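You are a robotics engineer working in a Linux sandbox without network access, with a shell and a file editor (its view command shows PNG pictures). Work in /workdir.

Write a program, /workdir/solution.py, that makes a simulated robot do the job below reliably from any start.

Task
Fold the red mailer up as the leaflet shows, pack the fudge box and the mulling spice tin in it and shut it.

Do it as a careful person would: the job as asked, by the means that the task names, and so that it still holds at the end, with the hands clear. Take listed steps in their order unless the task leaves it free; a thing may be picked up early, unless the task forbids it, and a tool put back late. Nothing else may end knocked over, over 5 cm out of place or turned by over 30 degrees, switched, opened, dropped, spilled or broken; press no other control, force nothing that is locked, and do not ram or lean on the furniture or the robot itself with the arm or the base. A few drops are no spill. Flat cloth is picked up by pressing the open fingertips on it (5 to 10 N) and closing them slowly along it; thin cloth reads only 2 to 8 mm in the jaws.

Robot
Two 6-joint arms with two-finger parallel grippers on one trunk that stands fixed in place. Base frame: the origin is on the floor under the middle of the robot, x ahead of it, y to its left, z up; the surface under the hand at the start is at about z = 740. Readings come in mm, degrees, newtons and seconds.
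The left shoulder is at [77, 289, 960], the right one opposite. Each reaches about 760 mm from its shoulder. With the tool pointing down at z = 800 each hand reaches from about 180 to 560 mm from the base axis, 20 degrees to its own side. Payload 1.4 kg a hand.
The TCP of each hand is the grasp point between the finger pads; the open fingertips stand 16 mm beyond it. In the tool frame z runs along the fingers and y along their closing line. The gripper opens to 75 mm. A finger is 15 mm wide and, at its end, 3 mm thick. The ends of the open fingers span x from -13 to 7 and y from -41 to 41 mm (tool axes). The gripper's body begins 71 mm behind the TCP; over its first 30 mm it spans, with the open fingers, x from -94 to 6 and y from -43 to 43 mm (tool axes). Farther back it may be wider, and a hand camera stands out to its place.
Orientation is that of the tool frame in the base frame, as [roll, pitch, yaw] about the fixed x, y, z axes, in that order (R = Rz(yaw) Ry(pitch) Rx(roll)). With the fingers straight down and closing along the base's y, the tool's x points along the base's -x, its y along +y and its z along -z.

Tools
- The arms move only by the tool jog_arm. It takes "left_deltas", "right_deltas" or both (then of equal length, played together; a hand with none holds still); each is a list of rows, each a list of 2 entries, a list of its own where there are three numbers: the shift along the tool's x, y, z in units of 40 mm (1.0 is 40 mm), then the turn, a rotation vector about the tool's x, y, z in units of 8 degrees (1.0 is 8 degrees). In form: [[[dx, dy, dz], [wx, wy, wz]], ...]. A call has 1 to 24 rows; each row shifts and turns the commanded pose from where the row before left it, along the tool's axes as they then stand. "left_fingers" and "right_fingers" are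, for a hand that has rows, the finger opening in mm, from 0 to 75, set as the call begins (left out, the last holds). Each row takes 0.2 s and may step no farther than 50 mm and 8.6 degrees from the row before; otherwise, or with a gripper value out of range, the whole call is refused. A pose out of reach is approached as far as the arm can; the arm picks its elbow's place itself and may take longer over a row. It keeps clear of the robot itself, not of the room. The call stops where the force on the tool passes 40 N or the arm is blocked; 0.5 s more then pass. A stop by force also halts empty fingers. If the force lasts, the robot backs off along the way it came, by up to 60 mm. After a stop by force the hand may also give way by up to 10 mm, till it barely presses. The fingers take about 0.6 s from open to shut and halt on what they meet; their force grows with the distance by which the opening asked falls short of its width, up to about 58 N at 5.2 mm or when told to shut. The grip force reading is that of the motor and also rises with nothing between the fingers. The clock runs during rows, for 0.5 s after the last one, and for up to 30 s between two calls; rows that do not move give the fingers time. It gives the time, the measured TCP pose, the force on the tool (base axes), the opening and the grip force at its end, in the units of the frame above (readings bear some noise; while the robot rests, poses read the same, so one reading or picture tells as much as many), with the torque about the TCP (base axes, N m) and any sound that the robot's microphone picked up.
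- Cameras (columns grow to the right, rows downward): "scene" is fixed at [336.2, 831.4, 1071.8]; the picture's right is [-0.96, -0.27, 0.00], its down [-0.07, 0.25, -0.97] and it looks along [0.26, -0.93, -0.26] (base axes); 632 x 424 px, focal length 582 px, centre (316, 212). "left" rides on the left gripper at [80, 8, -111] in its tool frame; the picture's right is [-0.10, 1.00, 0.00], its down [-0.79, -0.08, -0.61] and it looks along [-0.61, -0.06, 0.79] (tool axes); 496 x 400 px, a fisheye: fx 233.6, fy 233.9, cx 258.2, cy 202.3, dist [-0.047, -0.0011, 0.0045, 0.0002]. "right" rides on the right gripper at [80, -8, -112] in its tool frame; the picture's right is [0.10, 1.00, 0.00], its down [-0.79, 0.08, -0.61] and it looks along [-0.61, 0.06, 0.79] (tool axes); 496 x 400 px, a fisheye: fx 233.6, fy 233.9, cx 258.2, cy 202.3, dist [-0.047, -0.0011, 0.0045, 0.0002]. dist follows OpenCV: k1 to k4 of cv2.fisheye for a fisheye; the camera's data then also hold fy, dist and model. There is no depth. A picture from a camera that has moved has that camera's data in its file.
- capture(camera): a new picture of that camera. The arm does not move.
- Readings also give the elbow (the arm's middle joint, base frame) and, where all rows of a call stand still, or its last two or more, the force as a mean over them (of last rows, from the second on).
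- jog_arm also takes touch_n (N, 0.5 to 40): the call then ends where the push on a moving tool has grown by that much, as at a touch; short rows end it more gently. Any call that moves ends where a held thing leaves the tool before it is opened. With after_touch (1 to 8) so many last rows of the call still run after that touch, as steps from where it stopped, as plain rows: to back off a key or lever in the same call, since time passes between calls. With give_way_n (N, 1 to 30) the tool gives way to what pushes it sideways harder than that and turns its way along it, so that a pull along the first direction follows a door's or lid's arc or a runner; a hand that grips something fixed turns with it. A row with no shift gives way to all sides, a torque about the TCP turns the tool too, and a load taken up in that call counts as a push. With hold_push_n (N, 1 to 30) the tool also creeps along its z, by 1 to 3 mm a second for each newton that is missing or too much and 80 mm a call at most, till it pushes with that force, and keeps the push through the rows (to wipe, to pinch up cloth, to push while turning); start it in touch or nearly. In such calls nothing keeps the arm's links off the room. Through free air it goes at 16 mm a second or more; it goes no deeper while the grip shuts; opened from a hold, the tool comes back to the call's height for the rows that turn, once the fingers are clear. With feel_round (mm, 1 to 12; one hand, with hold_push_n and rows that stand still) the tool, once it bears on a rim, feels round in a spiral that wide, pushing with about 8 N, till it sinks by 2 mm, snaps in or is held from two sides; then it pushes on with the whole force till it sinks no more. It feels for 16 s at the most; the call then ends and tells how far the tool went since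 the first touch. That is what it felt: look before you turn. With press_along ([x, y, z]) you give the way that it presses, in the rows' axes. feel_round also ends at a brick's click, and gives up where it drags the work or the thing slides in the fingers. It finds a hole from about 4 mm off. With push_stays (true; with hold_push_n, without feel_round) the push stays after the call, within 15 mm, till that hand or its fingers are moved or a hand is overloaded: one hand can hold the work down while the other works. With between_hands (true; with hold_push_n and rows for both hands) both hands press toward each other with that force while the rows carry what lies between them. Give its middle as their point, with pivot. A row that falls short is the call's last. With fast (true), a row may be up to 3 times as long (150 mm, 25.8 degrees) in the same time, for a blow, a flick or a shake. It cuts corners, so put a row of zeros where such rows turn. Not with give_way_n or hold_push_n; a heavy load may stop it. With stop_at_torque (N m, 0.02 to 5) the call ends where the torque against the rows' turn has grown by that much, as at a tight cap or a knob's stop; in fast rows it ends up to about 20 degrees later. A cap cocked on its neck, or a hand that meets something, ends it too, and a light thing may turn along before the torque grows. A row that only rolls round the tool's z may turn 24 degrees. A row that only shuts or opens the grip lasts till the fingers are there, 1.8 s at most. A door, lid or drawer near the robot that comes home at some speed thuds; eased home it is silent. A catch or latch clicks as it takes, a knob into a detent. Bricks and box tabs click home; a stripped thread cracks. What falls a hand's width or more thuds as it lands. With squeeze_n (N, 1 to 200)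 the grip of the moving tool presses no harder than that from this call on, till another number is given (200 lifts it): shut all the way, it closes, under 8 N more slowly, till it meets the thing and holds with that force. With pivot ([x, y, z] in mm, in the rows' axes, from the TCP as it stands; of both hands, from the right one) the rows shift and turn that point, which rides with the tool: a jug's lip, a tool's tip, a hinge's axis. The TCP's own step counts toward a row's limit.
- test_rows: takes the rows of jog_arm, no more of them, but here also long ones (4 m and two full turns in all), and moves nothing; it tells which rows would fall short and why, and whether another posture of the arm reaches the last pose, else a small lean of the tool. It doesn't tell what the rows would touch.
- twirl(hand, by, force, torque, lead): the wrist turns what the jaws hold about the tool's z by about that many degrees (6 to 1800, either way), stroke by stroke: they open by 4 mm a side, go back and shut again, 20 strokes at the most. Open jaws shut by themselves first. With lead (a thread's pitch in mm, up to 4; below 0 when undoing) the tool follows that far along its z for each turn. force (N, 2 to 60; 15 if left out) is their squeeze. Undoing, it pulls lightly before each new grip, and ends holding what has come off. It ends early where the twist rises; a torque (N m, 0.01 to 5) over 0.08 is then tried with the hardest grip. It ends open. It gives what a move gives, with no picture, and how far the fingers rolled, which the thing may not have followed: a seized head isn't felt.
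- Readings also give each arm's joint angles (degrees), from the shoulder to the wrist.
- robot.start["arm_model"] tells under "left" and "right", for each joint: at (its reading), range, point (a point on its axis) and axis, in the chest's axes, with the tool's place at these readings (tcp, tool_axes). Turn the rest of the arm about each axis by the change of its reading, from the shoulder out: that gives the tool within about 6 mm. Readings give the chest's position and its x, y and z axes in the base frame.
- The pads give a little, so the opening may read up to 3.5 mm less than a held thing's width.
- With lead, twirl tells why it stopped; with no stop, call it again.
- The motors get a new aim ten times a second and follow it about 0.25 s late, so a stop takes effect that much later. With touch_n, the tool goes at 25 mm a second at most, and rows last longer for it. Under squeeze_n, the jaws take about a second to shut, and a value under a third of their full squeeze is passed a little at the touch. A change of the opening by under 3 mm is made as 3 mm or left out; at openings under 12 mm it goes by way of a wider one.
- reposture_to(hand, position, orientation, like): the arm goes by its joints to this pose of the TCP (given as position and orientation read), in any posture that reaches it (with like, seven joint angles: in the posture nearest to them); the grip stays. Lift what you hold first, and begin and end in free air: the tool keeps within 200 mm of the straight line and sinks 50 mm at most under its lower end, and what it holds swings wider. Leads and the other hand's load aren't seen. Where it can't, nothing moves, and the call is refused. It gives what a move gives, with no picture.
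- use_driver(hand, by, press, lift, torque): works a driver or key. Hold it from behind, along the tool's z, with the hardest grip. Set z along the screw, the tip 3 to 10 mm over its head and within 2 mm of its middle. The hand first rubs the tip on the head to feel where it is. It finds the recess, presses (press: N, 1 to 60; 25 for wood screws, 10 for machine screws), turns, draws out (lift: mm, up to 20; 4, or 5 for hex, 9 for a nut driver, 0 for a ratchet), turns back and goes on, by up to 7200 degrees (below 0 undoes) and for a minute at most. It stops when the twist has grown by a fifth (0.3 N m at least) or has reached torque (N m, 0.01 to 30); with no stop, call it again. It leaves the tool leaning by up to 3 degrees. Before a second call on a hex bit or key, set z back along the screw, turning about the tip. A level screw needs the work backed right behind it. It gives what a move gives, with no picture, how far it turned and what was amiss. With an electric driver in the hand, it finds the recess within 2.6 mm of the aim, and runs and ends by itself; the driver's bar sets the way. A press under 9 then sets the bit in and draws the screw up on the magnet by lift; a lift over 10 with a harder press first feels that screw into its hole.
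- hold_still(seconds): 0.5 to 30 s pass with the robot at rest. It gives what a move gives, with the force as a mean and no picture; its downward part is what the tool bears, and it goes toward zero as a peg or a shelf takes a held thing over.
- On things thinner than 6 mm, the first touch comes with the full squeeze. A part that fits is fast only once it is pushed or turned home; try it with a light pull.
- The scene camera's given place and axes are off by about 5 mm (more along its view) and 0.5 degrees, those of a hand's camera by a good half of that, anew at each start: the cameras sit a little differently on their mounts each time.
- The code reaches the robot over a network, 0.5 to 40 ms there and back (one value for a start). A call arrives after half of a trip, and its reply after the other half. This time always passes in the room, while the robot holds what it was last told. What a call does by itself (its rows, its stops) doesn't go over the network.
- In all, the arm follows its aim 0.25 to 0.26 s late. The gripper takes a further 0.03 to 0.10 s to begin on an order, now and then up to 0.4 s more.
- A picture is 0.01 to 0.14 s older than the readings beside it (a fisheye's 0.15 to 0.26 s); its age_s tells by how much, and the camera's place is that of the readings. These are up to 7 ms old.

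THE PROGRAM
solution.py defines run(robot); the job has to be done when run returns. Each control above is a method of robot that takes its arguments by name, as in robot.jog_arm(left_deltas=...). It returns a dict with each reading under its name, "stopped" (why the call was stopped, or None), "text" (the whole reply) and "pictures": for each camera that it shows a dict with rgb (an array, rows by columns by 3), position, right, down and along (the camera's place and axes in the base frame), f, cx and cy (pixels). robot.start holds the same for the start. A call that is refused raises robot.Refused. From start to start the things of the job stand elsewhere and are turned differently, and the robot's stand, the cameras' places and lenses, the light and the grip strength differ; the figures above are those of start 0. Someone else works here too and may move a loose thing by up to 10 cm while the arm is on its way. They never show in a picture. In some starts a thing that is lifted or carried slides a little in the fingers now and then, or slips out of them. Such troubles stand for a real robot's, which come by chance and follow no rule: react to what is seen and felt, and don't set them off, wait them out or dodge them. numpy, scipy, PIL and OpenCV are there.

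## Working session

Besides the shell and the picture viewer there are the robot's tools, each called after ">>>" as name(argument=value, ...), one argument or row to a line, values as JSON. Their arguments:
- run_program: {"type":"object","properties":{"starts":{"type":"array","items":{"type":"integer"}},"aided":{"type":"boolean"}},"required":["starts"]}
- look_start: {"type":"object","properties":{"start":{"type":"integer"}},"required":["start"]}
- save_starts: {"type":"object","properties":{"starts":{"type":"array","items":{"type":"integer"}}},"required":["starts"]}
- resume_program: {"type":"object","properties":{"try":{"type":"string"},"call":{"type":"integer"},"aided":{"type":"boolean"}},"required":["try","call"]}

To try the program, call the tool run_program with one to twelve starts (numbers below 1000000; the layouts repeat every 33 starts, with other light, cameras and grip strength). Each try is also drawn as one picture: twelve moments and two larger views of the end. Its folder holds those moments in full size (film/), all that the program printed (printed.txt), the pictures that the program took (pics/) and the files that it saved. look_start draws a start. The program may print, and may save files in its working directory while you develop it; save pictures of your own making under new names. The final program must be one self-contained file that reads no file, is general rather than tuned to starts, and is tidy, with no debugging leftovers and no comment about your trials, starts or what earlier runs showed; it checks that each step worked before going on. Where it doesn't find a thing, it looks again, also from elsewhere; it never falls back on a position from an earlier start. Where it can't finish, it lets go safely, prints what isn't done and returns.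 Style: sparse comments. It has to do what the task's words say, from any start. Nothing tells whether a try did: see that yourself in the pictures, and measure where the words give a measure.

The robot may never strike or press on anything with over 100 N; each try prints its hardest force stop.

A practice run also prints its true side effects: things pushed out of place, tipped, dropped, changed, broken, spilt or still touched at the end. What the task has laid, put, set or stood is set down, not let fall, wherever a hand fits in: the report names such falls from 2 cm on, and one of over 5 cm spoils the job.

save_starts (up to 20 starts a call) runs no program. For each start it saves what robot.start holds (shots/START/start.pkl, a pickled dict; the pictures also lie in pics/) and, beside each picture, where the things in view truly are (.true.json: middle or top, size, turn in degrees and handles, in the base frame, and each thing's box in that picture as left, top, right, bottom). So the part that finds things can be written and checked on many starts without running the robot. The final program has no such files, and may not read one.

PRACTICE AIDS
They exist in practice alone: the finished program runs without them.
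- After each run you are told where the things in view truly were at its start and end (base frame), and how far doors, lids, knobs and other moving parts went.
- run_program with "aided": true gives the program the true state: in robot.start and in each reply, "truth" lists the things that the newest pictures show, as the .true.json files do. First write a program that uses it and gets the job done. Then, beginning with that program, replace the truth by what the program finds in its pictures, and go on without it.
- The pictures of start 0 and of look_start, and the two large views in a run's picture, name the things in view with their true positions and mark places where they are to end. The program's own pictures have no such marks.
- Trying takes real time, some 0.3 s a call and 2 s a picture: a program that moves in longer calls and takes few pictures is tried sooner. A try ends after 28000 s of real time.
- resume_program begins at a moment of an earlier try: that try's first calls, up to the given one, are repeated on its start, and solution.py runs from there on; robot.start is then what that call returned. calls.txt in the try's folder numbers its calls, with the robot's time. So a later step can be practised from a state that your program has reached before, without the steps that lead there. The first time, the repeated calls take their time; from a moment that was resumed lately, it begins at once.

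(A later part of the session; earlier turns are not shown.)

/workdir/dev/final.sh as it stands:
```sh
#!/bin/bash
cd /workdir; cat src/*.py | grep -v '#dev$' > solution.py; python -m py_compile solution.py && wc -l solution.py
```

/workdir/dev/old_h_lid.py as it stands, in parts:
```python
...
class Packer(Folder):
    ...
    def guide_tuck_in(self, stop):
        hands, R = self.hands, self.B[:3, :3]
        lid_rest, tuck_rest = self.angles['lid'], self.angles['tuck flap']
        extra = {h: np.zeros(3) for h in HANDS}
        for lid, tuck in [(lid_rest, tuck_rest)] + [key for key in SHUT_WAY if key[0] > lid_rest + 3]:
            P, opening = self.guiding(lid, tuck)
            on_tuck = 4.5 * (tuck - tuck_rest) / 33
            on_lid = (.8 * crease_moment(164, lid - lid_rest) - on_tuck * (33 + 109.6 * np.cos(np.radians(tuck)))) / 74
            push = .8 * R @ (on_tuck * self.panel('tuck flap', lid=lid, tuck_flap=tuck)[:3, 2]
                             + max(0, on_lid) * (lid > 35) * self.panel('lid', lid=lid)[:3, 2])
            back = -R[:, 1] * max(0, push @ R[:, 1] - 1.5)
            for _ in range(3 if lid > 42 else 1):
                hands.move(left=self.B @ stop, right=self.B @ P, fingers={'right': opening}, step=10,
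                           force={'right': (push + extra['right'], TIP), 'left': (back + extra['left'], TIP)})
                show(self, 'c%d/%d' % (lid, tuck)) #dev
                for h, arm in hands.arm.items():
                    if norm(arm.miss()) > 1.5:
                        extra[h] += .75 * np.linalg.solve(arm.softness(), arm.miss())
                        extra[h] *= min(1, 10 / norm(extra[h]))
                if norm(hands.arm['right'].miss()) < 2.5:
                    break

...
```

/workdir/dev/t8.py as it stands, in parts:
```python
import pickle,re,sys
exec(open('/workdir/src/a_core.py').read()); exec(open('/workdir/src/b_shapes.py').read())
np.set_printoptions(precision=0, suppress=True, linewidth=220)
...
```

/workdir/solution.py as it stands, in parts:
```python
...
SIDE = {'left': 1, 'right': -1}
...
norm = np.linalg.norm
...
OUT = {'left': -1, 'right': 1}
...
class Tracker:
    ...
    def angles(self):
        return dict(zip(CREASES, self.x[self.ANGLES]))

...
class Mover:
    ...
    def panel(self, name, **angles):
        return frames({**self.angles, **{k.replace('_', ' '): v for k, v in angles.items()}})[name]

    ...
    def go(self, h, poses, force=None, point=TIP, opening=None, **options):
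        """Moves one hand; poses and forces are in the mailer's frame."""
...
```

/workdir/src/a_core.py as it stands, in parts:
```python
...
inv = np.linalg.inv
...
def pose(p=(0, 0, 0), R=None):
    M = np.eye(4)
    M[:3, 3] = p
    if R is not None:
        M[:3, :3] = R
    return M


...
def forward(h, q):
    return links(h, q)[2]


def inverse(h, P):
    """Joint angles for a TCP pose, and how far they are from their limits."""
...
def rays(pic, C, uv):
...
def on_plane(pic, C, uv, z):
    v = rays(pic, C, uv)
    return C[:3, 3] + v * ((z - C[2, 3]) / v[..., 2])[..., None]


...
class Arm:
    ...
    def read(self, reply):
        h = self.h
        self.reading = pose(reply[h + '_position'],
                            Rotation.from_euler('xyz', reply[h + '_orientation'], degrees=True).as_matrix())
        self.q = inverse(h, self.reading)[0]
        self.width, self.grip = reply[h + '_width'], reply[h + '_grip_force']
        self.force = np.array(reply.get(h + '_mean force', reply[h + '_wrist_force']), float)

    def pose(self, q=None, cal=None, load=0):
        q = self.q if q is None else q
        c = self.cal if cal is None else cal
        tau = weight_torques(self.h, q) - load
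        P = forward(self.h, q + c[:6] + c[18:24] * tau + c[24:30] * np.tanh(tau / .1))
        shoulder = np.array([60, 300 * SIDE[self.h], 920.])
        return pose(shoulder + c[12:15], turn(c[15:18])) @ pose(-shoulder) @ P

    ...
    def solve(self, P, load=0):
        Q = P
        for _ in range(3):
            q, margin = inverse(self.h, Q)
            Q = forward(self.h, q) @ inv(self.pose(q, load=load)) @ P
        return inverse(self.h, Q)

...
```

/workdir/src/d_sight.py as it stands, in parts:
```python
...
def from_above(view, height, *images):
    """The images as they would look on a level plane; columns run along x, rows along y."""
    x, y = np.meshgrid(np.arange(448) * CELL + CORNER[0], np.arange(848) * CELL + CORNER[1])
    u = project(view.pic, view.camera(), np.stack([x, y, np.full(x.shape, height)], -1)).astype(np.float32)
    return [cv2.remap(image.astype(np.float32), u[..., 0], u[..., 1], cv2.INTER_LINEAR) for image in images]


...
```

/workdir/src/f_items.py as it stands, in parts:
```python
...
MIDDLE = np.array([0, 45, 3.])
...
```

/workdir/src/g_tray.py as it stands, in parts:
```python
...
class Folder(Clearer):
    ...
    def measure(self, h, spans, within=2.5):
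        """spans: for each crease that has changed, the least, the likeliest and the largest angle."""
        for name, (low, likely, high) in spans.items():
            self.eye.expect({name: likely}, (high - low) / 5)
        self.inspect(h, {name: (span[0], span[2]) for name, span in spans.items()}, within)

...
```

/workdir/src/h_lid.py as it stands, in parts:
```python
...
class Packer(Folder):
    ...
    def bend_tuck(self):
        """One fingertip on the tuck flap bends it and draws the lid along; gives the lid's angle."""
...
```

```bash
cd /workdir && cat src/h_lid.py src/i_run.py; grep -n "on_plane" -r dev/*.py | head
```

```text
# ---------------------------------------------------------------- packing and shutting

TRAY_VIEWS = [((10, -12, 105), (0, 0, 9)), ((105, -12, 150), (0, 0, 9)), ((0, -20, 125), (-90, 0, 12)), ((-20, -12, 105), (0, -15, 15))]
LID = ('lid', 'tuck flap')
TUCK_REST = 54
WING_WAY = [  # the wing's angle, place of the pushing fingertip along and before the lid, opening
    (15, 120, 8, 12), (35, 115, 24, 29), (55, 106, 34, 39), (75, 95, 40, 45), (95, 80, 41, 46), (115, 65, 38, 43),
    (135, 54, 30, 35), (150, 48, 22, 26), (165, 45, 13, 15)]
SHUT_WAY = [  # lid, tuck flap, push toward the hinge
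    (35, 94, 3), (38, 102, 2.8), (42, 110, 2.5), (47, 116, 2.2), (52, 116, 2), (61, 116, 2), (69, 114, 2)]
PRESS_WAY = [(79, 62, 3, 3), (85, 62, 3, 4), (91, 62, 3, 6), (91, 62, 3, 12)]  # lid, opening, the hand's tilt, push


def fingertip(k, opening):
    """Tool point of the finger on the tuck flap (0) or on the lid (1)."""
    return np.array([0, (.5 - k) * opening, 16])


def pinch_way(tilt):
    return rot('x', tilt) @ tilted(0, -12, 0)


class Packer(Folder):
    """Packs the tray and shuts its lid."""

    def __init__(self, robot):
        super().__init__(robot)
        self.packed = {}

    def find_near(self, view, name, place):
        """By the tray a thing may also lie in it, on the other thing or against a wall."""
        if not self.locked or norm((place - self.B[:3, 3])[:2]) > 170:
            return super().find_near(view, name, place)
        for other in self.packed.values():
            over = lambda p: (np.abs(apply(inv(self.B @ other['place']), p)) < np.divide(other['size'], 2) + 6)[:2].all()
            if item := find_item(view, name, over, TABLE + 3 + other['size'][2]):
                return item
        return find_item(view, name, lambda p: norm((p - place)[:2]) < 200, TABLE + 3)

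    def look_into_tray(self, h, name):
        for p, way in TRAY_VIEWS:
            with suppress(Trouble):
                self.reach(h, mirrored(OUT[h], p, way), 75)
            self.eye.look(h)
            item = self.find_near(self.eye.view, name, self.B[:3, 3])
            report_item(self, name, item) #dev
            if item and item['doubt'] < 3.6:
                return dict(item, place=inv(self.B) @ item['pose'])

    def stowed(self, item):
        return (np.abs(apply(inv(self.B) @ item['pose'], item_corners(item['size']))) < [97, 67, 66]).all()

    def put_in(self, h, name):
        """Lays a thing in the middle of the tray; tells whether it stayed in the fingers all the way."""
        below = list(self.packed.values())
        s, floor = OUT[h], 3 + sum(item['size'][2] for item in below)
        x, y = np.clip(below[0]['place'][:2, 3], [-30, -16], [30, 8]) if below else (0, 3)

        def bed(item, G):
            R = rot('z', 180 * (s * G[0, 0] < 0))
            tilt = 9 - np.degrees(R[1] @ G[:3, 2])  # the hand leans away from the lid
            return pose([x, y, floor + item['size'][1] * abs(tilt) / 115], rot('x', tilt) @ R)

        def room_to_turn(item, G):
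            return item['floor'] == TABLE or abs(gap(item['pose'], self.B @ bed(item, G))[5]) < 110

        G, item = self.pick(h, name, room_to_turn)
        P, width, from_table = self.hands.arm[h].goal, item['size'][1], item['floor'] == TABLE
        M, high = bed(item, G), 25 if self.stowed(item) else 88 - floor
        Q, beside = M @ G, self.B @ pose([s * 200 - x, -20, 0]) @ M
        if from_table:
            way = level_way(h, G, item['pose'], beside[:2, 3], [yaw_of(beside)]) + [raised(beside @ G, high)]
        else:
            way = [raised(P, 25 if self.stowed(item) else 75)]
        carried = self.carry(h, way + [self.B @ raised(Q, high), self.B @ raised(Q, 25)], item)
        show(self, 'above', [h]) #dev
        if carried:
            self.hands.settle(h, within=2)
            self.go(h, raised(Q, -1), step=6)
            show(self, 'down', [h]) #dev
            carried = self.holds(h, width)
        self.hands.grip(h, width + 7, squeeze_n=200)
        P = self.aim(h)
        self.go(h, [raised(P, 30), raised(P, max(35, 120 - P[2, 3]))])
        self.eye.moved(2, 1)
        return carried

    def pack(self, name):
        """A thing that has slipped out of the fingers is taken up again and laid properly."""
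        h = self.hand_for[name]
        for tries in range(6):
            laid = False
            with suppress(Trouble):
                laid = name in self.lying and self.put_in(h, name)
            item = self.look_into_tray(h, name)
            if item and self.stowed(item) and (laid or tries > 1):
                self.lying.pop(name, None)
                self.packed[name] = item
                return self.rest(h)
            if item:
                self.lying[name] = item
            self.place_of(name)
        raise Trouble('the %s does not get into the mailer' % name)

    def pack_both(self):
        self.rest(*HANDS)
        for name in ITEMS:
            if name not in self.packed:
                self.pack(name)

    def tuck_grasp(self, h, lid=None, tuck=None):
        s, angles = OUT[h], self.angles
        M = self.panel('tuck flap', lid=angles['lid'] if lid is None else lid,
                       tuck_flap=angles['tuck flap'] if tuck is None else tuck)
        z = -unit([s * .92, .39, 0])
        x = np.array([-s * z[1], s * z[0], 0])
        return M @ put([s * 42, 250, 1.5], np.column_stack([x, np.cross(z, x), z]))

    def hold_tuck(self, h):
        if h not in self.holding:
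            self.take(h, lambda: self.tuck_grasp(h), -55 * UP, 40, 3)

    def fold_tuck(self):
        if self.angles['tuck flap'] > 40:
            return
        self.hold_front('left', (-40, 180, 42), 90, WORK_TRAY)
        self.hold_tuck('right')
        rest, turns = self.angles['lid'], np.array([20, 45, 70, 95, 115])
        lids = rest + (-35 - rest) * turns / 115
        self.go('right', [self.tuck_grasp('right', lid, tuck) for lid, tuck in zip(lids, turns)],
                force=[-self.panel('lid', lid=lid)[:3, 2] * (crease_moment(154, tuck) + crease_moment(164, -lid)) / 110
                       for lid, tuck in zip(lids, turns)])
        show(self, 'tuck', ['right']) #dev
        self.go('right', [self.tuck_grasp('right', -20, 80), self.tuck_grasp('right', 0, TUCK_REST)])
        show(self, 'back', ['right']) #dev
        self.eye.expect({'lid': 0, 'tuck flap': TUCK_REST}, 5)
        self.eye.moved(3, 2)
        if self.hands.arm['right'].width < 1 or not self.eye.look('right'):
            raise Trouble('the tuck flap does not follow the hand')

    def overfold_wing(self, side):
        s, name = OUT[side], side + ' lid wing'
        R = mirrored(s, UP, (183, -70, -2))[:3, :3]
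        tip = lambda opening: (0, np.sign(R[:, 1] @ self.panel('lid')[:3, 2]) * opening / 2, 16)
        at = lambda x, before, opening: put(apply(self.panel('lid'), (s * x, 180, 1.5 + before)), R, tip(opening))
        self.approach(side, lambda: backed(at(120, -20, 0), 45), 0)
        self.go(side, at(120, -20, 0))
        normal, rest = self.panel('lid')[:3, 2], self.angles[name]
        for angle, x, before, opening in WING_WAY:
            push = frames({**self.angles, name: angle})[name][:3, 2] * crease_moment(99, angle, rest) / 38
            push -= normal * (push @ normal) * np.clip((angle - 95) / 30, 0, 1)
            self.go(side, at(x, before, opening), force=push, point=tip(opening), opening=opening, step=10, wait=2)
            show(self, 'w%d' % angle, [side], tip(opening)) #dev
        self.hands.grip(side, 0, squeeze_n=25)
        show(self, 'pinch', [side]) #dev
        for x, before, opening in ((52, 32, 40), (70, 50, 58), (98, 54, 62)):
            self.go(side, at(x, before, opening), opening=opening, step=15, wait=2, squeeze_n=200)
        self.go(side, backed(self.aim(side), 55))
        self.eye.moved(3, 2)
        self.eye.loosen(3, 'lid', 'tuck flap')
        self.measure(side, {name: (-10, 92, 125)}, 4)

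    def fold_wings(self):
        for side in HANDS:
            name, holder = side + ' lid wing', OTHER[side]
            if self.angles[name] > 85:
                continue
            if holder not in self.holding:
                self.let_go(side)
                self.rest(side)
                self.eye.loosen(5, 'lid', 'tuck flap')
                self.hold_tuck(holder)
            self.go(holder, self.tuck_grasp(holder, 0), force=-7 * UP)
            self.eye.expect({'lid': 0}, 4)
            self.let_go(side)
            for _ in range(3):
                self.overfold_wing(side)
                if self.angles[name] > 85:
                    break
            else:
                raise Trouble('the %s does not stay folded' % name)
        for h in HANDS:
            self.let_go(h)
        self.eye.loosen(5, 'lid', 'tuck flap')

    def on_lid(self, lid, tuck, r, d):
        """Points on the tuck flap and on the lid, r and d from the crease between them."""
        return np.array([apply(self.panel('tuck flap', lid=lid, tuck_flap=tuck), (15, 229 + r, 0)),
                         apply(self.panel('lid', lid=lid), (15, 229 - d, 0))])

    def felt(self, guess):
        """Lid, tuck, r and d as the right hand's fingertips tell them."""
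        tips = apply(self.at('right'), [fingertip(k, self.hands.arm['right'].width) for k in (0, 1)])
        return least_squares(lambda v: (self.on_lid(*v) - tips)[:, 1:].ravel(), guess).x

    def lid_push(self, p, lid, rest):
        """The force at p that turns the lid, and the way from p to its hinge."""
        lever = (p - apply(self.panel('lid'), (0, 119.4, 1.5))) * [0, 1, 1]
        return np.cross([1, 0, 0], lever) * crease_moment(164, lid - rest) / (lever @ lever), -unit(lever)

    def bend_tuck(self):
        """One fingertip on the tuck flap bends it and draws the lid along; gives the lid's angle."""
        arm, tip, (lid_rest, tuck_rest) = self.hands.arm['right'], fingertip(0, 66), (self.angles[n] for n in LID)
        extra, end = np.zeros(3), max(33, lid_rest + 2)
        for share, tilt in ((0, 25), (.3, 14), (.55, 5), (.8, -2), (1, -6)):
            lid, tuck = lid_rest + (end - lid_rest) * share ** .8, tuck_rest + (88 - tuck_rest) * share
            p, crease = self.on_lid(lid, tuck, 36, 0)
            push, inward = self.lid_push(p, lid, lid_rest)
            push += inward * (4 * (tuck - tuck_rest) - np.cross(p - crease, push)[0]) / np.cross(p - crease, inward)[0]
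            self.go('right', put(p, pinch_way(max(tilt, lid - 42)), tip), force=push + extra, point=tip, opening=66, step=10)
            show(self, 'a%d/%d' % (lid, tuck), ['right'], tip) #dev
            extra += .5 * np.linalg.solve(arm.softness(tip), arm.miss(tip)) @ self.B[:3, :3] * [0, 1, 1]
        return end

    def guide_tuck_in(self):
        """The jaws pinch lid and tuck flap together and swing them down till the flap is behind the front wall."""
        arm, rest = self.hands.arm['right'], self.angles['lid']
        first = self.bend_tuck()
        r, d, more = 36, 33, 0
        for lid, tuck, radial in SHUT_WAY:
            lid = max(lid, first)
            for _ in range(3 if lid > 60 else 1):
                a, b = self.on_lid(lid, tuck, r, d)
                push, inward = self.lid_push((a + b) / 2, lid, rest)
                P = put((a + b) / 2, pinch_way(np.degrees(np.arctan2(b[2] - a[2], b[1] - a[1]))))
                self.go('right', P, force=push + more * unit(push) + radial * inward, opening=norm(b - a), step=8, wait=2)
                now = self.felt([lid, tuck, r, d])
                if lid < 60:
                    self.eye.moved(3, 1)
                    self.eye.expect(dict(zip(LID, now)), 5)
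                    self.eye.look('right')
                    now = self.felt(now)
                show(self, 'c%d/%d %s' % (lid, tuck, vec(now)), ['right']) #dev
                r, d = np.clip(now[2:], 26, 44)
                more = np.clip(more + .1 * (lid - now[0]), -1.5, 4)
                if now[0] > lid - 3:
                    break
        return d

    def pressing(self, lid, d, opening=62, tilt=3):
        return put(self.on_lid(lid, 90, 0, d)[1], pinch_way(tilt), fingertip(1, opening))

    def press_lid(self, d, keys):
        """One finger presses the lid down, d behind its front edge; then its angle is measured."""
        for lid, opening, tilt, newtons in keys:
            P, tip = self.pressing(lid, d, opening, tilt), fingertip(1, opening)
            self.go('right', P, force=newtons * self.panel('lid', lid=lid)[:3, 2], point=tip, opening=opening, step=6, wait=2)
            show(self, 'p%d' % lid, ['right'], tip) #dev
        self.go('right', [raised(P, z) for z in (8, 40, 100)], step=15)
        self.eye.moved(4, 2)
        self.eye.expect({'left lid wing': 93, 'right lid wing': 93}, 3)
        self.measure('right', {'lid': (30, 88, 94), 'tuck flap': (30, 88, 110)}, 30)
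        if self.angles['lid'] > 68:
            self.eye.expect({'tuck flap': 90}, 2)
            self.eye.moved(2, 1)
            self.measure('right', {'lid': (66, 88, 95)}, 1)

    def shut(self):
        self.rest('left')
        for _ in range(4):
            lid = self.angles['lid']
            if lid > 85:
                return
            if lid > 68:
                self.approach('right', raised(self.pressing(lid, 30), 30), 62)
                self.press_lid(30, [key for key in PRESS_WAY if key[0] > lid - 4])
            else:
                self.approach('right', lambda: put(self.on_lid(*(self.angles[n] for n in LID), 36, 0)[0] + 25 * UP,
                                                   pinch_way(25), fingertip(0, 66)), 66)
                d, narrow = self.guide_tuck_in(), self.hands.arm['right'].width
                self.press_lid(d, [(71, narrow + 7, 27, 3), (74, narrow + 14, 16, 3), *PRESS_WAY])
        if self.angles['lid'] < 82:
            raise Trouble('the lid does not stay shut')


# ---------------------------------------------------------------- the job

def ears(side):
    return [side + ' back ear', side + ' front ear']


STEPS = [  # what is to be done, how, and the creases that it moves
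    ('find the mailer and the two things', Packer.survey, []),
    ('set the two things aside', Packer.set_both_aside, []),
    ('lay out the blank', Packer.lay_out_blank, []),
    ('lift the front wall', Packer.lift_front_wall, ['front wall']),
    ('fold the back wall up', Packer.fold_back_wall, ['back wall']),
    ('fold the front wall up', Packer.fold_front_wall, ['front wall']),
    ('fold the right ears in', Packer.fold_right_ears, ['front wall', *ears('right')]),
    ('fold the left ears in', Packer.fold_left_ears, ['front wall', *ears('left')]),
    ('lock the left side', Packer.fold_left_side, side_creases('left')),
    ('lock the right side', Packer.fold_right_side, side_creases('right')),
    ('pack the two things', Packer.pack_both, []),
    ('fold the tuck flap', Packer.fold_tuck, list(LID)),
    ('fold the wings', Packer.fold_wings, [*LID, 'left lid wing', 'right lid wing']),
    ('shut the lid', Packer.shut, list(LID))]


def take_hands_away(job):
    """Lets go of whatever is held and brings both hands to rest."""
    for h, arm in job.hands.arm.items():
        with suppress(Trouble):
            if h in job.holding:
                job.let_go(h)
            elif job.room(h, arm.now(), arm.width, job.obstacles()) < 10:
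                job.hands.move(**{h: arm.now()}, fingers={h: arm.width + 16 * (arm.width > 1)}, wait=3, squeeze_n=200)
                job.hands.move(**{h: raised(backed(arm.now(), 60), 15)}, step=15)
    job.holding.clear()
    for h in HANDS * 2:
        with suppress(Trouble):
            if norm(gap(job.hands.arm[h].goal, REST[h])) > 15:
                job.rest(h)


def carry_out(job, step, creases):
    """Tries a step up to three times; gives what went wrong at the last, or None."""
    for again in range(3):
        try:
            if again and job.lying | job.packed:
                job.eye.moved(15, 6)
                job.measure(HANDS[again % 2], {name: (-30, job.angles[name], 120) for name in creases}, 6)
            step(job)
            return None
        except Exception as trouble:
            say('TROUBLE', trouble, traceback.format_exc()[-500:]) #dev
            wrong = trouble
            take_hands_away(job)
    return wrong


def run(robot):
    job = Packer(robot)
    for k, (_, step, creases) in enumerate(STEPS):
        if wrong := carry_out(job, step, creases):
            print('Stopped because %s. Not done: %s.' % (wrong, '; '.join(what for what, *_ in STEPS[k:])))
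            return
    take_hands_away(job)
    print('The mailer is folded, packed and shut.')
dev/old_a_core.py:193:def on_plane(pic, C, uv, z):
dev/t60.py:9:    p=on_plane(v.pic,v.camera(),np.array([258,136.]) if n=='023' else np.array([212,118.]),TABLE+9); c=((p[:2]-CORNER)/CELL).astype(int)
dev/t7.py:10:print(on_plane(P[5],camera_pose(P[5]),np.array([[60,1070-848],[440,1222-848],[220,1250-848]]),870))
dev/t7.py:11:print(on_plane(P[13],camera_pose(P[13]),np.array([[560,200],[625,350]]),870))
```

```bash
cd /workdir && python - <<'EOF'
import re
def sub(f,a,b):
    s=open(f).read(); assert s.count(a)==1,(f,a,s.count(a)); open(f,'w').write(s.replace(a,b))
sub('src/a_core.py','''def on_plane(pic, C, uv, z):
    v = rays(pic, C, uv)
    return C[:3, 3] + v * ((z - C[2, 3]) / v[..., 2])[..., None]


''','')
sub('src/a_core.py','''            q, margin = inverse(self.h, Q)
            Q = forward(self.h, q) @ inv(self.pose(q, load=load)) @ P''','''            q = inverse(self.h, Q)[0]
            Q = forward(self.h, q) @ inv(self.pose(q, load=load)) @ P''')
sub('src/a_core.py','''        self.force = np.array(reply.get(h + '_mean force', reply[h + '_wrist_force']), float)
''','''        self.force = np.array(reply.get(h + '_mean force', reply[h + '_wrist_force']), float) #dev
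''')
sub('src/h_lid.py','''        arm, rest = self.hands.arm['right'], self.angles['lid']
        first = self.bend_tuck()''','''        rest = self.angles['lid']
        first = self.bend_tuck()''')
EOF
grep -n "\.force" src/*.py; dev/final.sh; awk 'length>125 {print FILENAME": "FNR": "length": "$0}' solution.py
```

```text
src/a_core.py:255:        self.force = np.array(reply.get(h + '_mean force', reply[h + '_wrist_force']), float) #dev
2149 solution.py
solution.py: 768: 128:         trials = np.r_[best, np.repeat(best, 12, 0) + random.normal(size=(300, 3)) * jitter * np.clip(size, 15, [130, 130, 70])]
solution.py: 935: 133:     tan, green, blue, card, light, free = from_above(view, height, view.tan, view.green, view.blue, view.card, view.light, view.free)
solution.py: 1374: 130:         spot = next((np.array([400, SIDE[h] * y]) for y in (480, 510, 540) if norm(card - [400, SIDE[h] * y], axis=1).min() > 80),
solution.py: 1416: 147:             plans.append((n - norm((a + b) / 2 - MIDDLE[:2]) / 60 + norm(a - b) / 1000 - 99 * (n < 2), dict(left=left[:n], right=right[:n]), a, b))
solution.py: 1591: 127:         self.measure('right', {'back wall': (50, 86, 102), 'left back ear': (-52, -28, 8), 'right back ear': (-52, -28, 8)}, 4)
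solution.py: 1619: 128:         self.measure('right', {'front wall': (30, 80, 102), 'left front ear': (-30, -4, 8), 'right front ear': (-30, -4, 8)}, 4)
solution.py: 1825: 136: TRAY_VIEWS = [((10, -12, 105), (0, 0, 9)), ((105, -12, 150), (0, 0, 9)), ((0, -20, 125), (-90, 0, 12)), ((-20, -12, 105), (0, -15, 15))]
solution.py: 2060: 126:             self.go('right', P, force=newtons * self.panel('lid', lid=lid)[:3, 2], point=tip, opening=opening, step=6, wait=2)
```

```bash
cd /workdir && python - <<'EOF'
def sub(f,a,b):
    s=open(f).read(); assert s.count(a)==1,(f,a,s.count(a)); open(f,'w').write(s.replace(a,b))
sub('src/d_sight.py','''        trials = np.r_[best, np.repeat(best, 12, 0) + random.normal(size=(300, 3)) * jitter * np.clip(size, 15, [130, 130, 70])]
''','''        scatter = random.normal(size=(300, 3)) * jitter * np.clip(size, 15, [130, 130, 70])
        trials = np.r_[best, np.repeat(best, 12, 0) + scatter]
''')
sub('src/d_sight.py','''    tan, green, blue, card, light, free = from_above(view, height, view.tan, view.green, view.blue, view.card, view.light, view.free)
''','''    images = view.tan, view.green, view.blue, view.card, view.light, view.free
    tan, green, blue, card, light, free = from_above(view, height, *images)
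''')
sub('src/f_items.py','''        spot = next((np.array([400, SIDE[h] * y]) for y in (480, 510, 540) if norm(card - [400, SIDE[h] * y], axis=1).min() > 80),
                    np.array([400, SIDE[h] * 560]))
''','''        spots = [np.array([400, SIDE[h] * y]) for y in (480, 510, 540, 560)]
        spot = next((p for p in spots if norm(card - p, axis=1).min() > 80), spots[-1])
''')
sub('src/f_items.py','''            plans.append((n - norm((a + b) / 2 - MIDDLE[:2]) / 60 + norm(a - b) / 1000 - 99 * (n < 2), dict(left=left[:n], right=right[:n]), a, b))
        merit, way, a, b = max(plans, key=lambda plan: plan[0])
        say('drag', a, b, len(way['left']), 'of', count + 1) #dev
''','''            merit = n - norm((a + b) / 2 - MIDDLE[:2]) / 60 + norm(a - b) / 1000 - 99 * (n < 2)
            plans.append((merit, dict(left=left[:n], right=right[:n])))
        merit, way = max(plans, key=lambda plan: plan[0])
        say('drag', len(way['left']), 'of', count + 1) #dev
''')
sub('src/g_tray.py','''        self.measure('right', {'back wall': (50, 86, 102), 'left back ear': (-52, -28, 8), 'right back ear': (-52, -28, 8)}, 4)
''','''        self.measure('right', {'back wall': (50, 86, 102), **{side + ' back ear': (-52, -28, 8) for side in OUT}}, 4)
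''')
sub('src/g_tray.py','''        self.measure('right', {'front wall': (30, 80, 102), 'left front ear': (-30, -4, 8), 'right front ear': (-30, -4, 8)}, 4)
''','''        self.measure('right', {'front wall': (30, 80, 102), **{side + ' front ear': (-30, -4, 8) for side in OUT}}, 4)
''')
sub('src/h_lid.py','''TRAY_VIEWS = [((10, -12, 105), (0, 0, 9)), ((105, -12, 150), (0, 0, 9)), ((0, -20, 125), (-90, 0, 12)), ((-20, -12, 105), (0, -15, 15))]
''','''TRAY_VIEWS = [((10, -12, 105), (0, 0, 9)), ((105, -12, 150), (0, 0, 9)), ((0, -20, 125), (-90, 0, 12)),
              ((-20, -12, 105), (0, -15, 15))]
''')
sub('src/h_lid.py','''            self.go('right', P, force=newtons * self.panel('lid', lid=lid)[:3, 2], point=tip, opening=opening, step=6, wait=2)
''','''            push = newtons * self.panel('lid', lid=lid)[:3, 2]
            self.go('right', P, force=push, point=tip, opening=opening, step=6, wait=2)
''')
EOF
dev/final.sh; awk 'length>122 {print FNR": "length}' solution.py; python -m pyflakes solution.py 2>&1 | head; grep -n "show(\|say(\|checkpoint(\|report_\|dump_\|traceback" solution.py; tar czf bak/src_089.tgz src
```

```text
2154 solution.py
461: 125
646: 123
949: 124
1240: 123
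1297: 124
1406: 123
1467: 123
1674: 123
1763: 123
2029: 125
python3.13: No module named pyflakes
```

>>> run_program(
  starts=[102,103,105,109,111,118,124,126,128,129,100,119],
  aided=false,
)

```text
start 102: the program ran to its end; ended at 745 s after 440 calls; force stops 0; side effects: none; picture: runs/089_start102/film.png
truly, at the start (base frame, mm): red mailer middle [446.0, 32.0, 741.0], turned -70.0 degrees; fudge box middle [530.0, 288.0, 749.0], turned 11.0 degrees; red mailer inside top [450.0, 33.0, 743.0], turned -70.0 degrees; mulling spice tin middle [420.0, -378.0, 749.0], turned 51.0 degrees; red mailer right front ear middle [405.0, -106.0, 741.0], turned to -0.0 degrees (shut 90.0, open 0.0); red mailer right wall top middle [502.0, -118.0, 741.0], turned to 0.0 degrees (shut 90.0, open 0.0); red mailer right inner wall middle [514.0, -150.0, 741.0], turned to 0.0 degrees (shut 90.0, open 0.0); red mailer right outer wall middle [489.0, -85.0, 741.0], turned to -0.0 degrees (shut 90.0, open 0.0); red mailer front wall middle [364.0, 1.0, 741.0], turned to 0.0 degrees (shut 90.0, open 0.0); red mailer right back ear middle [567.0, -45.0, 741.0], turned to 0.0 degrees (shut 90.0, open 0.0); red mailer left front ear middle [324.0, 110.0, 741.0], turned to -0.0 degrees (shut 90.0, open 0.0); red mailer left inner wall middle [378.0, 214.0, 741.0], turned to 0.0 degrees (shut 90.0, open 0.0); red mailer back wall middle [528.0, 63.0, 741.0], turned to -0.0 degrees (shut 90.0, open 0.0); red mailer left wall top middle [390.0, 182.0, 741.0], turned to 0.0 degrees (shut 90.0, open 0.0); red mailer left outer wall middle [402.0, 149.0, 741.0], turned to -0.0 degrees (shut 90.0, open 0.0); red mailer right lid wing middle [646.0, -6.0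, 741.0], turned to 0.0 degrees (shut 90.0, open 0.0)
truly, at the end (base frame, mm): red mailer middle [390.0, -1.0, 741.0], turned -91.0 degrees; fudge box middle [394.0, 2.0, 752.0], turned -92.0 degrees; red mailer inside top [394.0, -1.0, 743.0], turned -91.0 degrees; mulling spice tin middle [392.0, 4.0, 770.0], turned 89.0 degrees; red mailer right wall top middle [389.0, -91.0, 804.0], turned to 91.4 degrees (shut 90.0, open 0.0); red mailer left wall top middle [392.0, 89.0, 804.0], turned to 90.9 degrees (shut 90.0, open 0.0); red mailer right outer wall middle [389.0, -94.0, 773.0], turned to 89.6 degrees (shut 90.0, open 0.0); red mailer right inner wall middle [389.0, -87.0, 773.0], turned to 87.9 degrees (shut 90.0, open 0.0); red mailer left outer wall middle [392.0, 93.0, 773.0], turned to 89.6 degrees (shut 90.0, open 0.0); red mailer left inner wall middle [392.0, 85.0, 773.0], turned to 88.5 degrees (shut 90.0, open 0.0); red mailer left lid wing middle [393.0, 79.0, 779.0], turned to 94.1 degrees (shut 90.0, open 0.0); red mailer lid middle [391.0, -1.0, 802.0], turned to 91.2 degrees (shut 90.0, open 0.0); red mailer front wall middle [333.0, 0.0, 773.0], turned to 89.2 degrees (shut 90.0, open 0.0); red mailer tuck flap middle [336.0, 0.0, 772.0], turned to 88.4 degrees (shut 90.0, open 0.0); red mailer back wall middle [446.0, -2.0, 773.0], turned to 91.2 degrees (shut 90.0, open 0.0)
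truly, parts that move: red mailer right front ear turns from 90 (shut) to 0 (open) degrees: -0 at the start, -12.3 to 172 on the way, 89.5 at the end; red mailer right wall top turns from 90 (shut) to 0 (open) degrees: 0 at the start, 0 to 99.2 on the way, 91.4 at the end; red mailer right inner wall turns from 90 (shut) to 0 (open) degrees: 0 at the start, 0 to 106.7 on the way, 87.9 at the end; red mailer right outer wall turns from 90 (shut) to 0 (open) degrees: -0 at the start, -0 to 90.4 on the way, 89.6 at the end; red mailer front wall turns from 90 (shut) to 0 (open) degrees: 0 at the start, 0 to 143.4 on the way, 89.2 at the end; red mailer right back ear turns from 90 (shut) to 0 (open) degrees: 0 at the start, -75.8 to 171 on the way, 89.5 at the end; red mailer left front ear turns from 90 (shut) to 0 (open) degrees: -0 at the start, -12.3 to 172 on the way, 89.5 at the end; red mailer left inner wall turns from 90 (shut) to 0 (open) degrees: 0 at the start, 0 to 100.4 on the way, 88.5 at the end
The mailer is folded, packed and shut.

start 103: the program ran to its end; ended at 786 s after 452 calls; force stops 0; side effects: none; picture: runs/089_start103/film.png
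truly, at the start (base frame, mm): red mailer middle [490.0, 75.0, 741.0], turned 66.0 degrees; fudge box middle [467.0, 414.0, 749.0], turned 127.0 degrees; red mailer inside top [486.0, 76.0, 743.0], turned 66.0 degrees; mulling spice tin middle [602.0, -286.0, 749.0], turned -37.0 degrees; red mailer right lid wing middle [372.0, 241.0, 741.0], turned to 0.0 degrees (shut 90.0, open 0.0); red mailer left inner wall middle [412.0, -103.0, 741.0], turned to 0.0 degrees (shut 90.0, open 0.0); red mailer right back ear middle [457.0, 215.0, 741.0], turned to 0.0 degrees (shut 90.0, open 0.0); red mailer tuck flap middle [254.0, 178.0, 741.0], turned to -0.0 degrees (shut 90.0, open 0.0)
truly, at the end (base frame, mm): red mailer middle [382.0, -3.0, 741.0], turned -91.0 degrees; fudge box middle [385.0, -2.0, 752.0], turned -91.0 degrees; red mailer inside top [386.0, -3.0, 743.0], turned -91.0 degrees; mulling spice tin middle [382.0, 0.0, 770.0], turned 89.0 degrees; red mailer right wall top middle [380.0, -93.0, 804.0], turned to 92.1 degrees (shut 90.0, open 0.0); red mailer left wall top middle [385.0, 87.0, 804.0], turned to 90.9 degrees (shut 90.0, open 0.0); red mailer right outer wall middle [380.0, -97.0, 773.0], turned to 89.6 degrees (shut 90.0, open 0.0); red mailer right inner wall middle [380.0, -90.0, 773.0], turned to 87.3 degrees (shut 90.0, open 0.0); red mailer left outer wall middle [385.0, 90.0, 773.0], turned to 89.6 degrees (shut 90.0, open 0.0); red mailer left inner wall middle [384.0, 83.0, 773.0], turned to 88.5 degrees (shut 90.0, open 0.0); red mailer left lid wing middle [385.0, 77.0, 779.0], turned to 94.5 degrees (shut 90.0, open 0.0); red mailer lid middle [383.0, -3.0, 802.0], turned to 91.2 degrees (shut 90.0, open 0.0); red mailer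 front wall middle [325.0, -2.0, 773.0], turned to 89.2 degrees (shut 90.0, open 0.0); red mailer tuck flap middle [328.0, -2.0, 772.0], turned to 88.4 degrees (shut 90.0, open 0.0); red mailer back wall middle [438.0, -5.0, 773.0], turned to 91.2 degrees (shut 90.0, open 0.0)
truly, parts that move: red mailer right lid wing turns from 90 (shut) to 0 (open) degrees: 0 at the start, 0 to 172 on the way, 94.4 at the end; red mailer left inner wall turns from 90 (shut) to 0 (open) degrees: 0 at the start, -0.1 to 99.1 on the way, 88.5 at the end; red mailer right back ear turns from 90 (shut) to 0 (open) degrees: 0 at the start, -77.1 to 172 on the way, 89.5 at the end; red mailer tuck flap turns from 90 (shut) to 0 (open) degrees: -0 at the start, -0.6 to 116.5 on the way, 88.4 at the end; red mailer lid turns from 90 (shut) to 0 (open) degrees: -0 at the start, -33.7 to 91.2 on the way, 91.2 at the end; red mailer back wall turns from 90 (shut) to 0 (open) degrees: -0 at the start, -0 to 160.9 on the way, 91.2 at the end; red mailer right inner wall turns from 90 (shut) to 0 (open) degrees: 0 at the start, 0 to 109.1 on the way, 87.3 at the end; red mailer right wall top turns from 90 (shut) to 0 (open) degrees: 0 at the start, 0 to 99.2 on the way, 92.1 at the end
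The mailer is folded, packed and shut.

start 105: the program ran to its end; ended at 738 s after 440 calls; force stops 0; side effects: none; picture: runs/089_start105/film.png
truly, at the start (base frame, mm): red mailer middle [288.0, 59.0, 741.0], turned -86.0 degrees; fudge box middle [373.0, 435.0, 749.0], turned -78.0 degrees; red mailer inside top [292.0, 60.0, 743.0], turned -86.0 degrees; mulling spice tin middle [477.0, -138.0, 749.0], turned -43.0 degrees; red mailer left inner wall middle [276.0, 253.0, 741.0], turned to 0.0 degrees (shut 90.0, open 0.0); red mailer left wall top middle [278.0, 219.0, 741.0], turned to 0.0 degrees (shut 90.0, open 0.0); red mailer left outer wall middle [281.0, 184.0, 741.0], turned to -0.0 degrees (shut 90.0, open 0.0); red mailer left back ear middle [368.0, 179.0, 741.0], turned to 0.0 degrees (shut 90.0, open 0.0); red mailer left front ear middle [195.0, 169.0, 741.0], turned to -0.0 degrees (shut 90.0, open 0.0); red mailer left lid wing middle [456.0, 175.0, 741.0], turned to 0.0 degrees (shut 90.0, open 0.0); red mailer back wall middle [376.0, 65.0, 741.0], turned to -0.0 degrees (shut 90.0, open 0.0); red mailer front wall middle [201.0, 54.0, 741.0], turned to 0.0 degrees (shut 90.0, open 0.0); red mailer lid middle [462.0, 70.0, 741.0], turned to -0.0 degrees (shut 90.0, open 0.0); red mailer right inner wall middle [300.0, -134.0, 741.0], turned to 0.0 degrees (shut 90.0, open 0.0); red mailer right wall top middle [298.0, -100.0, 741.0], turned to 0.0 degrees (shut 90.0, open 0.0); red mailer tuck flap middle [545.0, 75.0, 741.0], turned to -0.0 degrees (shut 90.0, open 0.0)
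truly, at the end (base frame, mm): red mailer middle [386.0, 7.0, 741.0], turned -90.0 degrees; fudge box middle [389.0, 6.0, 752.0], turned -89.0 degrees; red mailer inside top [390.0, 7.0, 743.0], turned -90.0 degrees; mulling spice tin middle [387.0, 6.0, 770.0], turned 90.0 degrees; red mailer right wall top middle [387.0, -84.0, 804.0], turned to 91.1 degrees (shut 90.0, open 0.0); red mailer left wall top middle [386.0, 97.0, 805.0], turned to 90.2 degrees (shut 90.0, open 0.0); red mailer right outer wall middle [387.0, -87.0, 773.0], turned to 89.6 degrees (shut 90.0, open 0.0); red mailer left outer wall middle [386.0, 100.0, 773.0], turned to 89.6 degrees (shut 90.0, open 0.0); red mailer right inner wall middle [387.0, -80.0, 773.0], turned to 88.2 degrees (shut 90.0, open 0.0); red mailer left inner wall middle [386.0, 93.0, 774.0], turned to 89.1 degrees (shut 90.0, open 0.0); red mailer left lid wing middle [387.0, 87.0, 779.0], turned to 93.6 degrees (shut 90.0, open 0.0); red mailer lid middle [387.0, 7.0, 802.0], turned to 91.3 degrees (shut 90.0, open 0.0); red mailer front wall middle [329.0, 6.0, 773.0], turned to 89.2 degrees (shut 90.0, open 0.0); red mailer tuck flap middle [332.0, 6.0, 772.0], turned to 88.3 degrees (shut 90.0, open 0.0); red mailer back wall middle [442.0, 7.0, 773.0], turned to 91.2 degrees (shut 90.0, open 0.0)
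truly, parts that move: red mailer left inner wall turns from 90 (shut) to 0 (open) degrees: 0 at the start, 0 to 108.7 on the way, 89.1 at the end; red mailer left wall top turns from 90 (shut) to 0 (open) degrees: 0 at the start, 0 to 98.5 on the way, 90.2 at the end; red mailer left outer wall turns from 90 (shut) to 0 (open) degrees: -0 at the start, -0 to 90.4 on the way, 89.6 at the end; red mailer left back ear turns from 90 (shut) to 0 (open) degrees: 0 at the start, -77.5 to 159.6 on the way, 89.5 at the end; red mailer left front ear turns from 90 (shut) to 0 (open) degrees: -0 at the start, -10.2 to 172 on the way, 89.5 at the end; red mailer left lid wing turns from 90 (shut) to 0 (open) degrees: 0 at the start, 0 to 172 on the way, 93.6 at the end; red mailer back wall turns from 90 (shut) to 0 (open) degrees: -0 at the start, -0 to 161.1 on the way, 91.2 at the end; red mailer front wall turns from 90 (shut) to 0 (open) degrees: 0 at the start, 0 to 142.5 on the way, 89.2 at the end
The mailer is folded, packed and shut.

start 109: the program ran to its end; ended at 958 s after 557 calls; force stops 1, the hardest at 40 N; side effects: none; picture: runs/089_start109/film.png
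truly, at the start (base frame, mm): red mailer middle [248.0, -20.0, 741.0], turned -66.0 degrees; fudge box middle [334.0, 311.0, 749.0], turned 59.0 degrees; red mailer inside top [252.0, -19.0, 743.0], turned -66.0 degrees; mulling spice tin middle [588.0, -215.0, 749.0], turned 12.0 degrees; red mailer left back ear middle [281.0, 120.0, 741.0], turned to 0.0 degrees (shut 90.0, open 0.0); red mailer left lid wing middle [366.0, 146.0, 741.0], turned to 0.0 degrees (shut 90.0, open 0.0); red mailer left outer wall middle [198.0, 94.0, 741.0], turned to -0.0 degrees (shut 90.0, open 0.0); red mailer left wall top middle [184.0, 126.0, 741.0], turned to 0.0 degrees (shut 90.0, open 0.0); red mailer left inner wall middle [170.0, 157.0, 741.0], turned to 0.0 degrees (shut 90.0, open 0.0); red mailer back wall middle [329.0, 15.0, 741.0], turned to -0.0 degrees (shut 90.0, open 0.0); red mailer lid middle [408.0, 50.0, 741.0], turned to -0.0 degrees (shut 90.0, open 0.0); red mailer tuck flap middle [484.0, 83.0, 741.0], turned to -0.0 degrees (shut 90.0, open 0.0); red mailer left front ear middle [123.0, 50.0, 741.0], turned to -0.0 degrees (shut 90.0, open 0.0); red mailer right lid wing middle [451.0, -46.0, 741.0], turned to 0.0 degrees (shut 90.0, open 0.0); red mailer front wall middle [168.0, -56.0, 741.0], turned to 0.0 degrees (shut 90.0, open 0.0); red mailer right inner wall middle [326.0, -198.0, 741.0], turned to 0.0 degrees (shut 90.0, open 0.0)
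truly, at the end (base frame, mm): red mailer middle [399.0, -4.0, 741.0], turned -93.0 degrees; red mailer inside top [403.0, -5.0, 743.0], turned -93.0 degrees; mulling spice tin middle [400.0, -2.0, 770.0], turned 87.0 degrees; red mailer right wall top middle [394.0, -94.0, 805.0], turned to 87.5 degrees (shut 90.0, open 0.0); red mailer left wall top middle [405.0, 86.0, 805.0], turned to 90.0 degrees (shut 90.0, open 0.0); red mailer right outer wall middle [394.0, -98.0, 773.0], turned to 89.6 degrees (shut 90.0, open 0.0); red mailer right inner wall middle [394.0, -91.0, 774.0], turned to 91.9 degrees (shut 90.0, open 0.0); red mailer left outer wall middle [405.0, 89.0, 773.0], turned to 89.6 degrees (shut 90.0, open 0.0); red mailer left inner wall middle [405.0, 82.0, 774.0], turned to 89.3 degrees (shut 90.0, open 0.0); red mailer left lid wing middle [405.0, 76.0, 779.0], turned to 93.9 degrees (shut 90.0, open 0.0); red mailer lid middle [400.0, -4.0, 802.0], turned to 91.2 degrees (shut 90.0, open 0.0); red mailer front wall middle [343.0, -1.0, 773.0], turned to 89.2 degrees (shut 90.0, open 0.0); red mailer tuck flap middle [346.0, -1.0, 772.0], turned to 88.4 degrees (shut 90.0, open 0.0); red mailer back wall middle [455.0, -8.0, 773.0], turned to 91.2 degrees (shut 90.0, open 0.0)
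truly, parts that move: red mailer left back ear turns from 90 (shut) to 0 (open) degrees: 0 at the start, -74.3 to 159.7 on the way, 89.5 at the end; red mailer left lid wing turns from 90 (shut) to 0 (open) degrees: 0 at the start, 0 to 172 on the way, 93.9 at the end; red mailer left outer wall turns from 90 (shut) to 0 (open) degrees: -0 at the start, -0 to 90.4 on the way, 89.6 at the end; red mailer left wall top turns from 90 (shut) to 0 (open) degrees: 0 at the start, -0.1 to 98.2 on the way, 90 at the end; red mailer left inner wall turns from 90 (shut) to 0 (open) degrees: 0 at the start, 0 to 109.4 on the way, 89.3 at the end; red mailer back wall turns from 90 (shut) to 0 (open) degrees: -0 at the start, -0.1 to 160.1 on the way, 91.2 at the end; red mailer lid turns from 90 (shut) to 0 (open) degrees: -0 at the start, -30.5 to 91.2 on the way, 91.2 at the end; red mailer tuck flap turns from 90 (shut) to 0 (open) degrees: -0 at the start, -0.1 to 116.3 on the way, 88.4 at the end
The mailer is folded, packed and shut.

start 111: the program ran to its end; ended at 736 s after 435 calls; force stops 0; side effects: none; picture: runs/089_start111/film.png
truly, at the start (base frame, mm): red mailer middle [420.0, 40.0, 741.0], turned -130.0 degrees; fudge box middle [536.0, 361.0, 749.0], turned -18.0 degrees; red mailer inside top [423.0, 38.0, 743.0], turned -130.0 degrees; mulling spice tin middle [438.0, -258.0, 749.0], turned 118.0 degrees; red mailer right wall top middle [317.0, -82.0, 741.0], turned to 0.0 degrees (shut 90.0, open 0.0); red mailer right inner wall middle [295.0, -109.0, 741.0], turned to 0.0 degrees (shut 90.0, open 0.0); red mailer right outer wall middle [340.0, -56.0, 741.0], turned to -0.0 degrees (shut 90.0, open 0.0); red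 mailer front wall middle [352.0, 96.0, 741.0], turned to 0.0 degrees (shut 90.0, open 0.0); red mailer left front ear middle [427.0, 184.0, 741.0], turned to -0.0 degrees (shut 90.0, open 0.0); red mailer right back ear middle [412.0, -104.0, 741.0], turned to 0.0 degrees (shut 90.0, open 0.0); red mailer right front ear middle [280.0, 8.0, 741.0], turned to -0.0 degrees (shut 90.0, open 0.0); red mailer left outer wall middle [500.0, 136.0, 741.0], turned to -0.0 degrees (shut 90.0, open 0.0); red mailer left wall top middle [522.0, 163.0, 741.0], turned to 0.0 degrees (shut 90.0, open 0.0); red mailer right lid wing middle [486.0, -153.0, 741.0], turned to 0.0 degrees (shut 90.0, open 0.0); red mailer left inner wall middle [544.0, 189.0, 741.0], turned to 0.0 degrees (shut 90.0, open 0.0); red mailer back wall middle [487.0, -16.0, 741.0], turned to -0.0 degrees (shut 90.0, open 0.0)
truly, at the end (base frame, mm): red mailer middle [395.0, -7.0, 741.0], turned -91.0 degrees; fudge box middle [397.0, -9.0, 752.0], turned -90.0 degrees; red mailer inside top [399.0, -7.0, 743.0], turned -91.0 degrees; mulling spice tin middle [395.0, -8.0, 770.0], turned -92.0 degrees; red mailer right wall top middle [393.0, -97.0, 805.0], turned to 89.9 degrees (shut 90.0, open 0.0); red mailer left wall top middle [397.0, 84.0, 804.0], turned to 90.7 degrees (shut 90.0, open 0.0); red mailer right outer wall middle [393.0, -100.0, 773.0], turned to 89.6 degrees (shut 90.0, open 0.0); red mailer right inner wall middle [393.0, -93.0, 774.0], turned to 89.4 degrees (shut 90.0, open 0.0); red mailer left outer wall middle [397.0, 87.0, 773.0], turned to 89.6 degrees (shut 90.0, open 0.0); red mailer left inner wall middle [397.0, 80.0, 773.0], turned to 88.6 degrees (shut 90.0, open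 0.0); red mailer left lid wing middle [398.0, 74.0, 779.0], turned to 94.2 degrees (shut 90.0, open 0.0); red mailer lid middle [395.0, -7.0, 802.0], turned to 91.2 degrees (shut 90.0, open 0.0); red mailer front wall middle [338.0, -6.0, 773.0], turned to 89.2 degrees (shut 90.0, open 0.0); red mailer tuck flap middle [341.0, -6.0, 772.0], turned to 88.4 degrees (shut 90.0, open 0.0)
truly, parts that move: red mailer right wall top turns from 90 (shut) to 0 (open) degrees: 0 at the start, -0.1 to 99.1 on the way, 89.9 at the end; red mailer right inner wall turns from 90 (shut) to 0 (open) degrees: 0 at the start, 0 to 109.5 on the way, 89.4 at the end; red mailer right outer wall turns from 90 (shut) to 0 (open) degrees: -0 at the start, -0 to 90.4 on the way, 89.6 at the end; red mailer front wall turns from 90 (shut) to 0 (open) degrees: 0 at the start, 0 to 142.3 on the way, 89.2 at the end; red mailer left front ear turns from 90 (shut) to 0 (open) degrees: -0 at the start, -9.7 to 172 on the way, 89.5 at the end; red mailer right back ear turns from 90 (shut) to 0 (open) degrees: 0 at the start, -76.9 to 169.9 on the way, 89.5 at the end; red mailer right front ear turns from 90 (shut) to 0 (open) degrees: -0 at the start, -9.7 to 172 on the way, 89.5 at the end; red mailer left outer wall turns from 90 (shut) to 0 (open) degrees: -0 at the start, -0 to 90.4 on the way, 89.6 at the end
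The mailer is folded, packed and shut.

start 118: the program ran to its end; ended at 717 s after 421 calls; force stops 0; side effects: none; picture: runs/089_start118/film.png
truly, at the start (base frame, mm): red mailer middle [333.0, 66.0, 741.0], turned -84.0 degrees; fudge box middle [272.0, 343.0, 749.0], turned -165.0 degrees; red mailer inside top [337.0, 66.0, 743.0], turned -84.0 degrees; mulling spice tin middle [518.0, -111.0, 749.0], turned -170.0 degrees; red mailer left wall top middle [315.0, 224.0, 741.0], turned to 0.0 degrees (shut 90.0, open 0.0); red mailer left inner wall middle [312.0, 259.0, 741.0], turned to 0.0 degrees (shut 90.0, open 0.0); red mailer left outer wall middle [319.0, 190.0, 741.0], turned to -0.0 degrees (shut 90.0, open 0.0); red mailer left back ear middle [406.0, 190.0, 741.0], turned to 0.0 degrees (shut 90.0, open 0.0); red mailer left front ear middle [234.0, 170.0, 741.0], turned to -0.0 degrees (shut 90.0, open 0.0); red mailer left lid wing middle [495.0, 190.0, 741.0], turned to 0.0 degrees (shut 90.0, open 0.0); red mailer back wall middle [421.0, 75.0, 741.0], turned to -0.0 degrees (shut 90.0, open 0.0); red mailer front wall middle [246.0, 56.0, 741.0], turned to 0.0 degrees (shut 90.0, open 0.0); red mailer lid middle [507.0, 85.0, 741.0], turned to -0.0 degrees (shut 90.0, open 0.0); red mailer right outer wall middle [347.0, -59.0, 741.0], turned to -0.0 degrees (shut 90.0, open 0.0); red mailer right back ear middle [432.0, -39.0, 741.0], turned to 0.0 degrees (shut 90.0, open 0.0); red mailer right front ear middle [260.0, -58.0, 741.0], turned to -0.0 degrees (shut 90.0, open 0.0)
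truly, at the end (base frame, mm): red mailer middle [394.0, -6.0, 741.0], turned -91.0 degrees; fudge box middle [398.0, -9.0, 752.0], turned 90.0 degrees; red mailer inside top [398.0, -6.0, 743.0], turned -91.0 degrees; mulling spice tin middle [398.0, -7.0, 770.0], turned -91.0 degrees; red mailer right wall top middle [393.0, -96.0, 805.0], turned to 89.9 degrees (shut 90.0, open 0.0); red mailer left wall top middle [396.0, 84.0, 804.0], turned to 90.6 degrees (shut 90.0, open 0.0); red mailer right front ear middle [361.0, -96.0, 772.0], turned to 89.5 degrees (shut 90.0, open 0.0); red mailer right outer wall middle [393.0, -100.0, 773.0], turned to 89.6 degrees (shut 90.0, open 0.0); red mailer left outer wall middle [396.0, 87.0, 773.0], turned to 89.6 degrees (shut 90.0, open 0.0); red mailer right inner wall middle [393.0, -92.0, 774.0], turned to 89.4 degrees (shut 90.0, open 0.0); red mailer left inner wall middle [396.0, 80.0, 773.0], turned to 88.7 degrees (shut 90.0, open 0.0); red mailer left lid wing middle [397.0, 74.0, 779.0], turned to 94.9 degrees (shut 90.0, open 0.0); red mailer front wall middle [338.0, -5.0, 773.0], turned to 89.2 degrees (shut 90.0, open 0.0); red mailer lid middle [395.0, -6.0, 802.0], turned to 91.2 degrees (shut 90.0, open 0.0); red mailer tuck flap middle [341.0, -5.0, 772.0], turned to 88.4 degrees (shut 90.0, open 0.0); red mailer back wall middle [450.0, -7.0, 773.0], turned to 91.2 degrees (shut 90.0, open 0.0)
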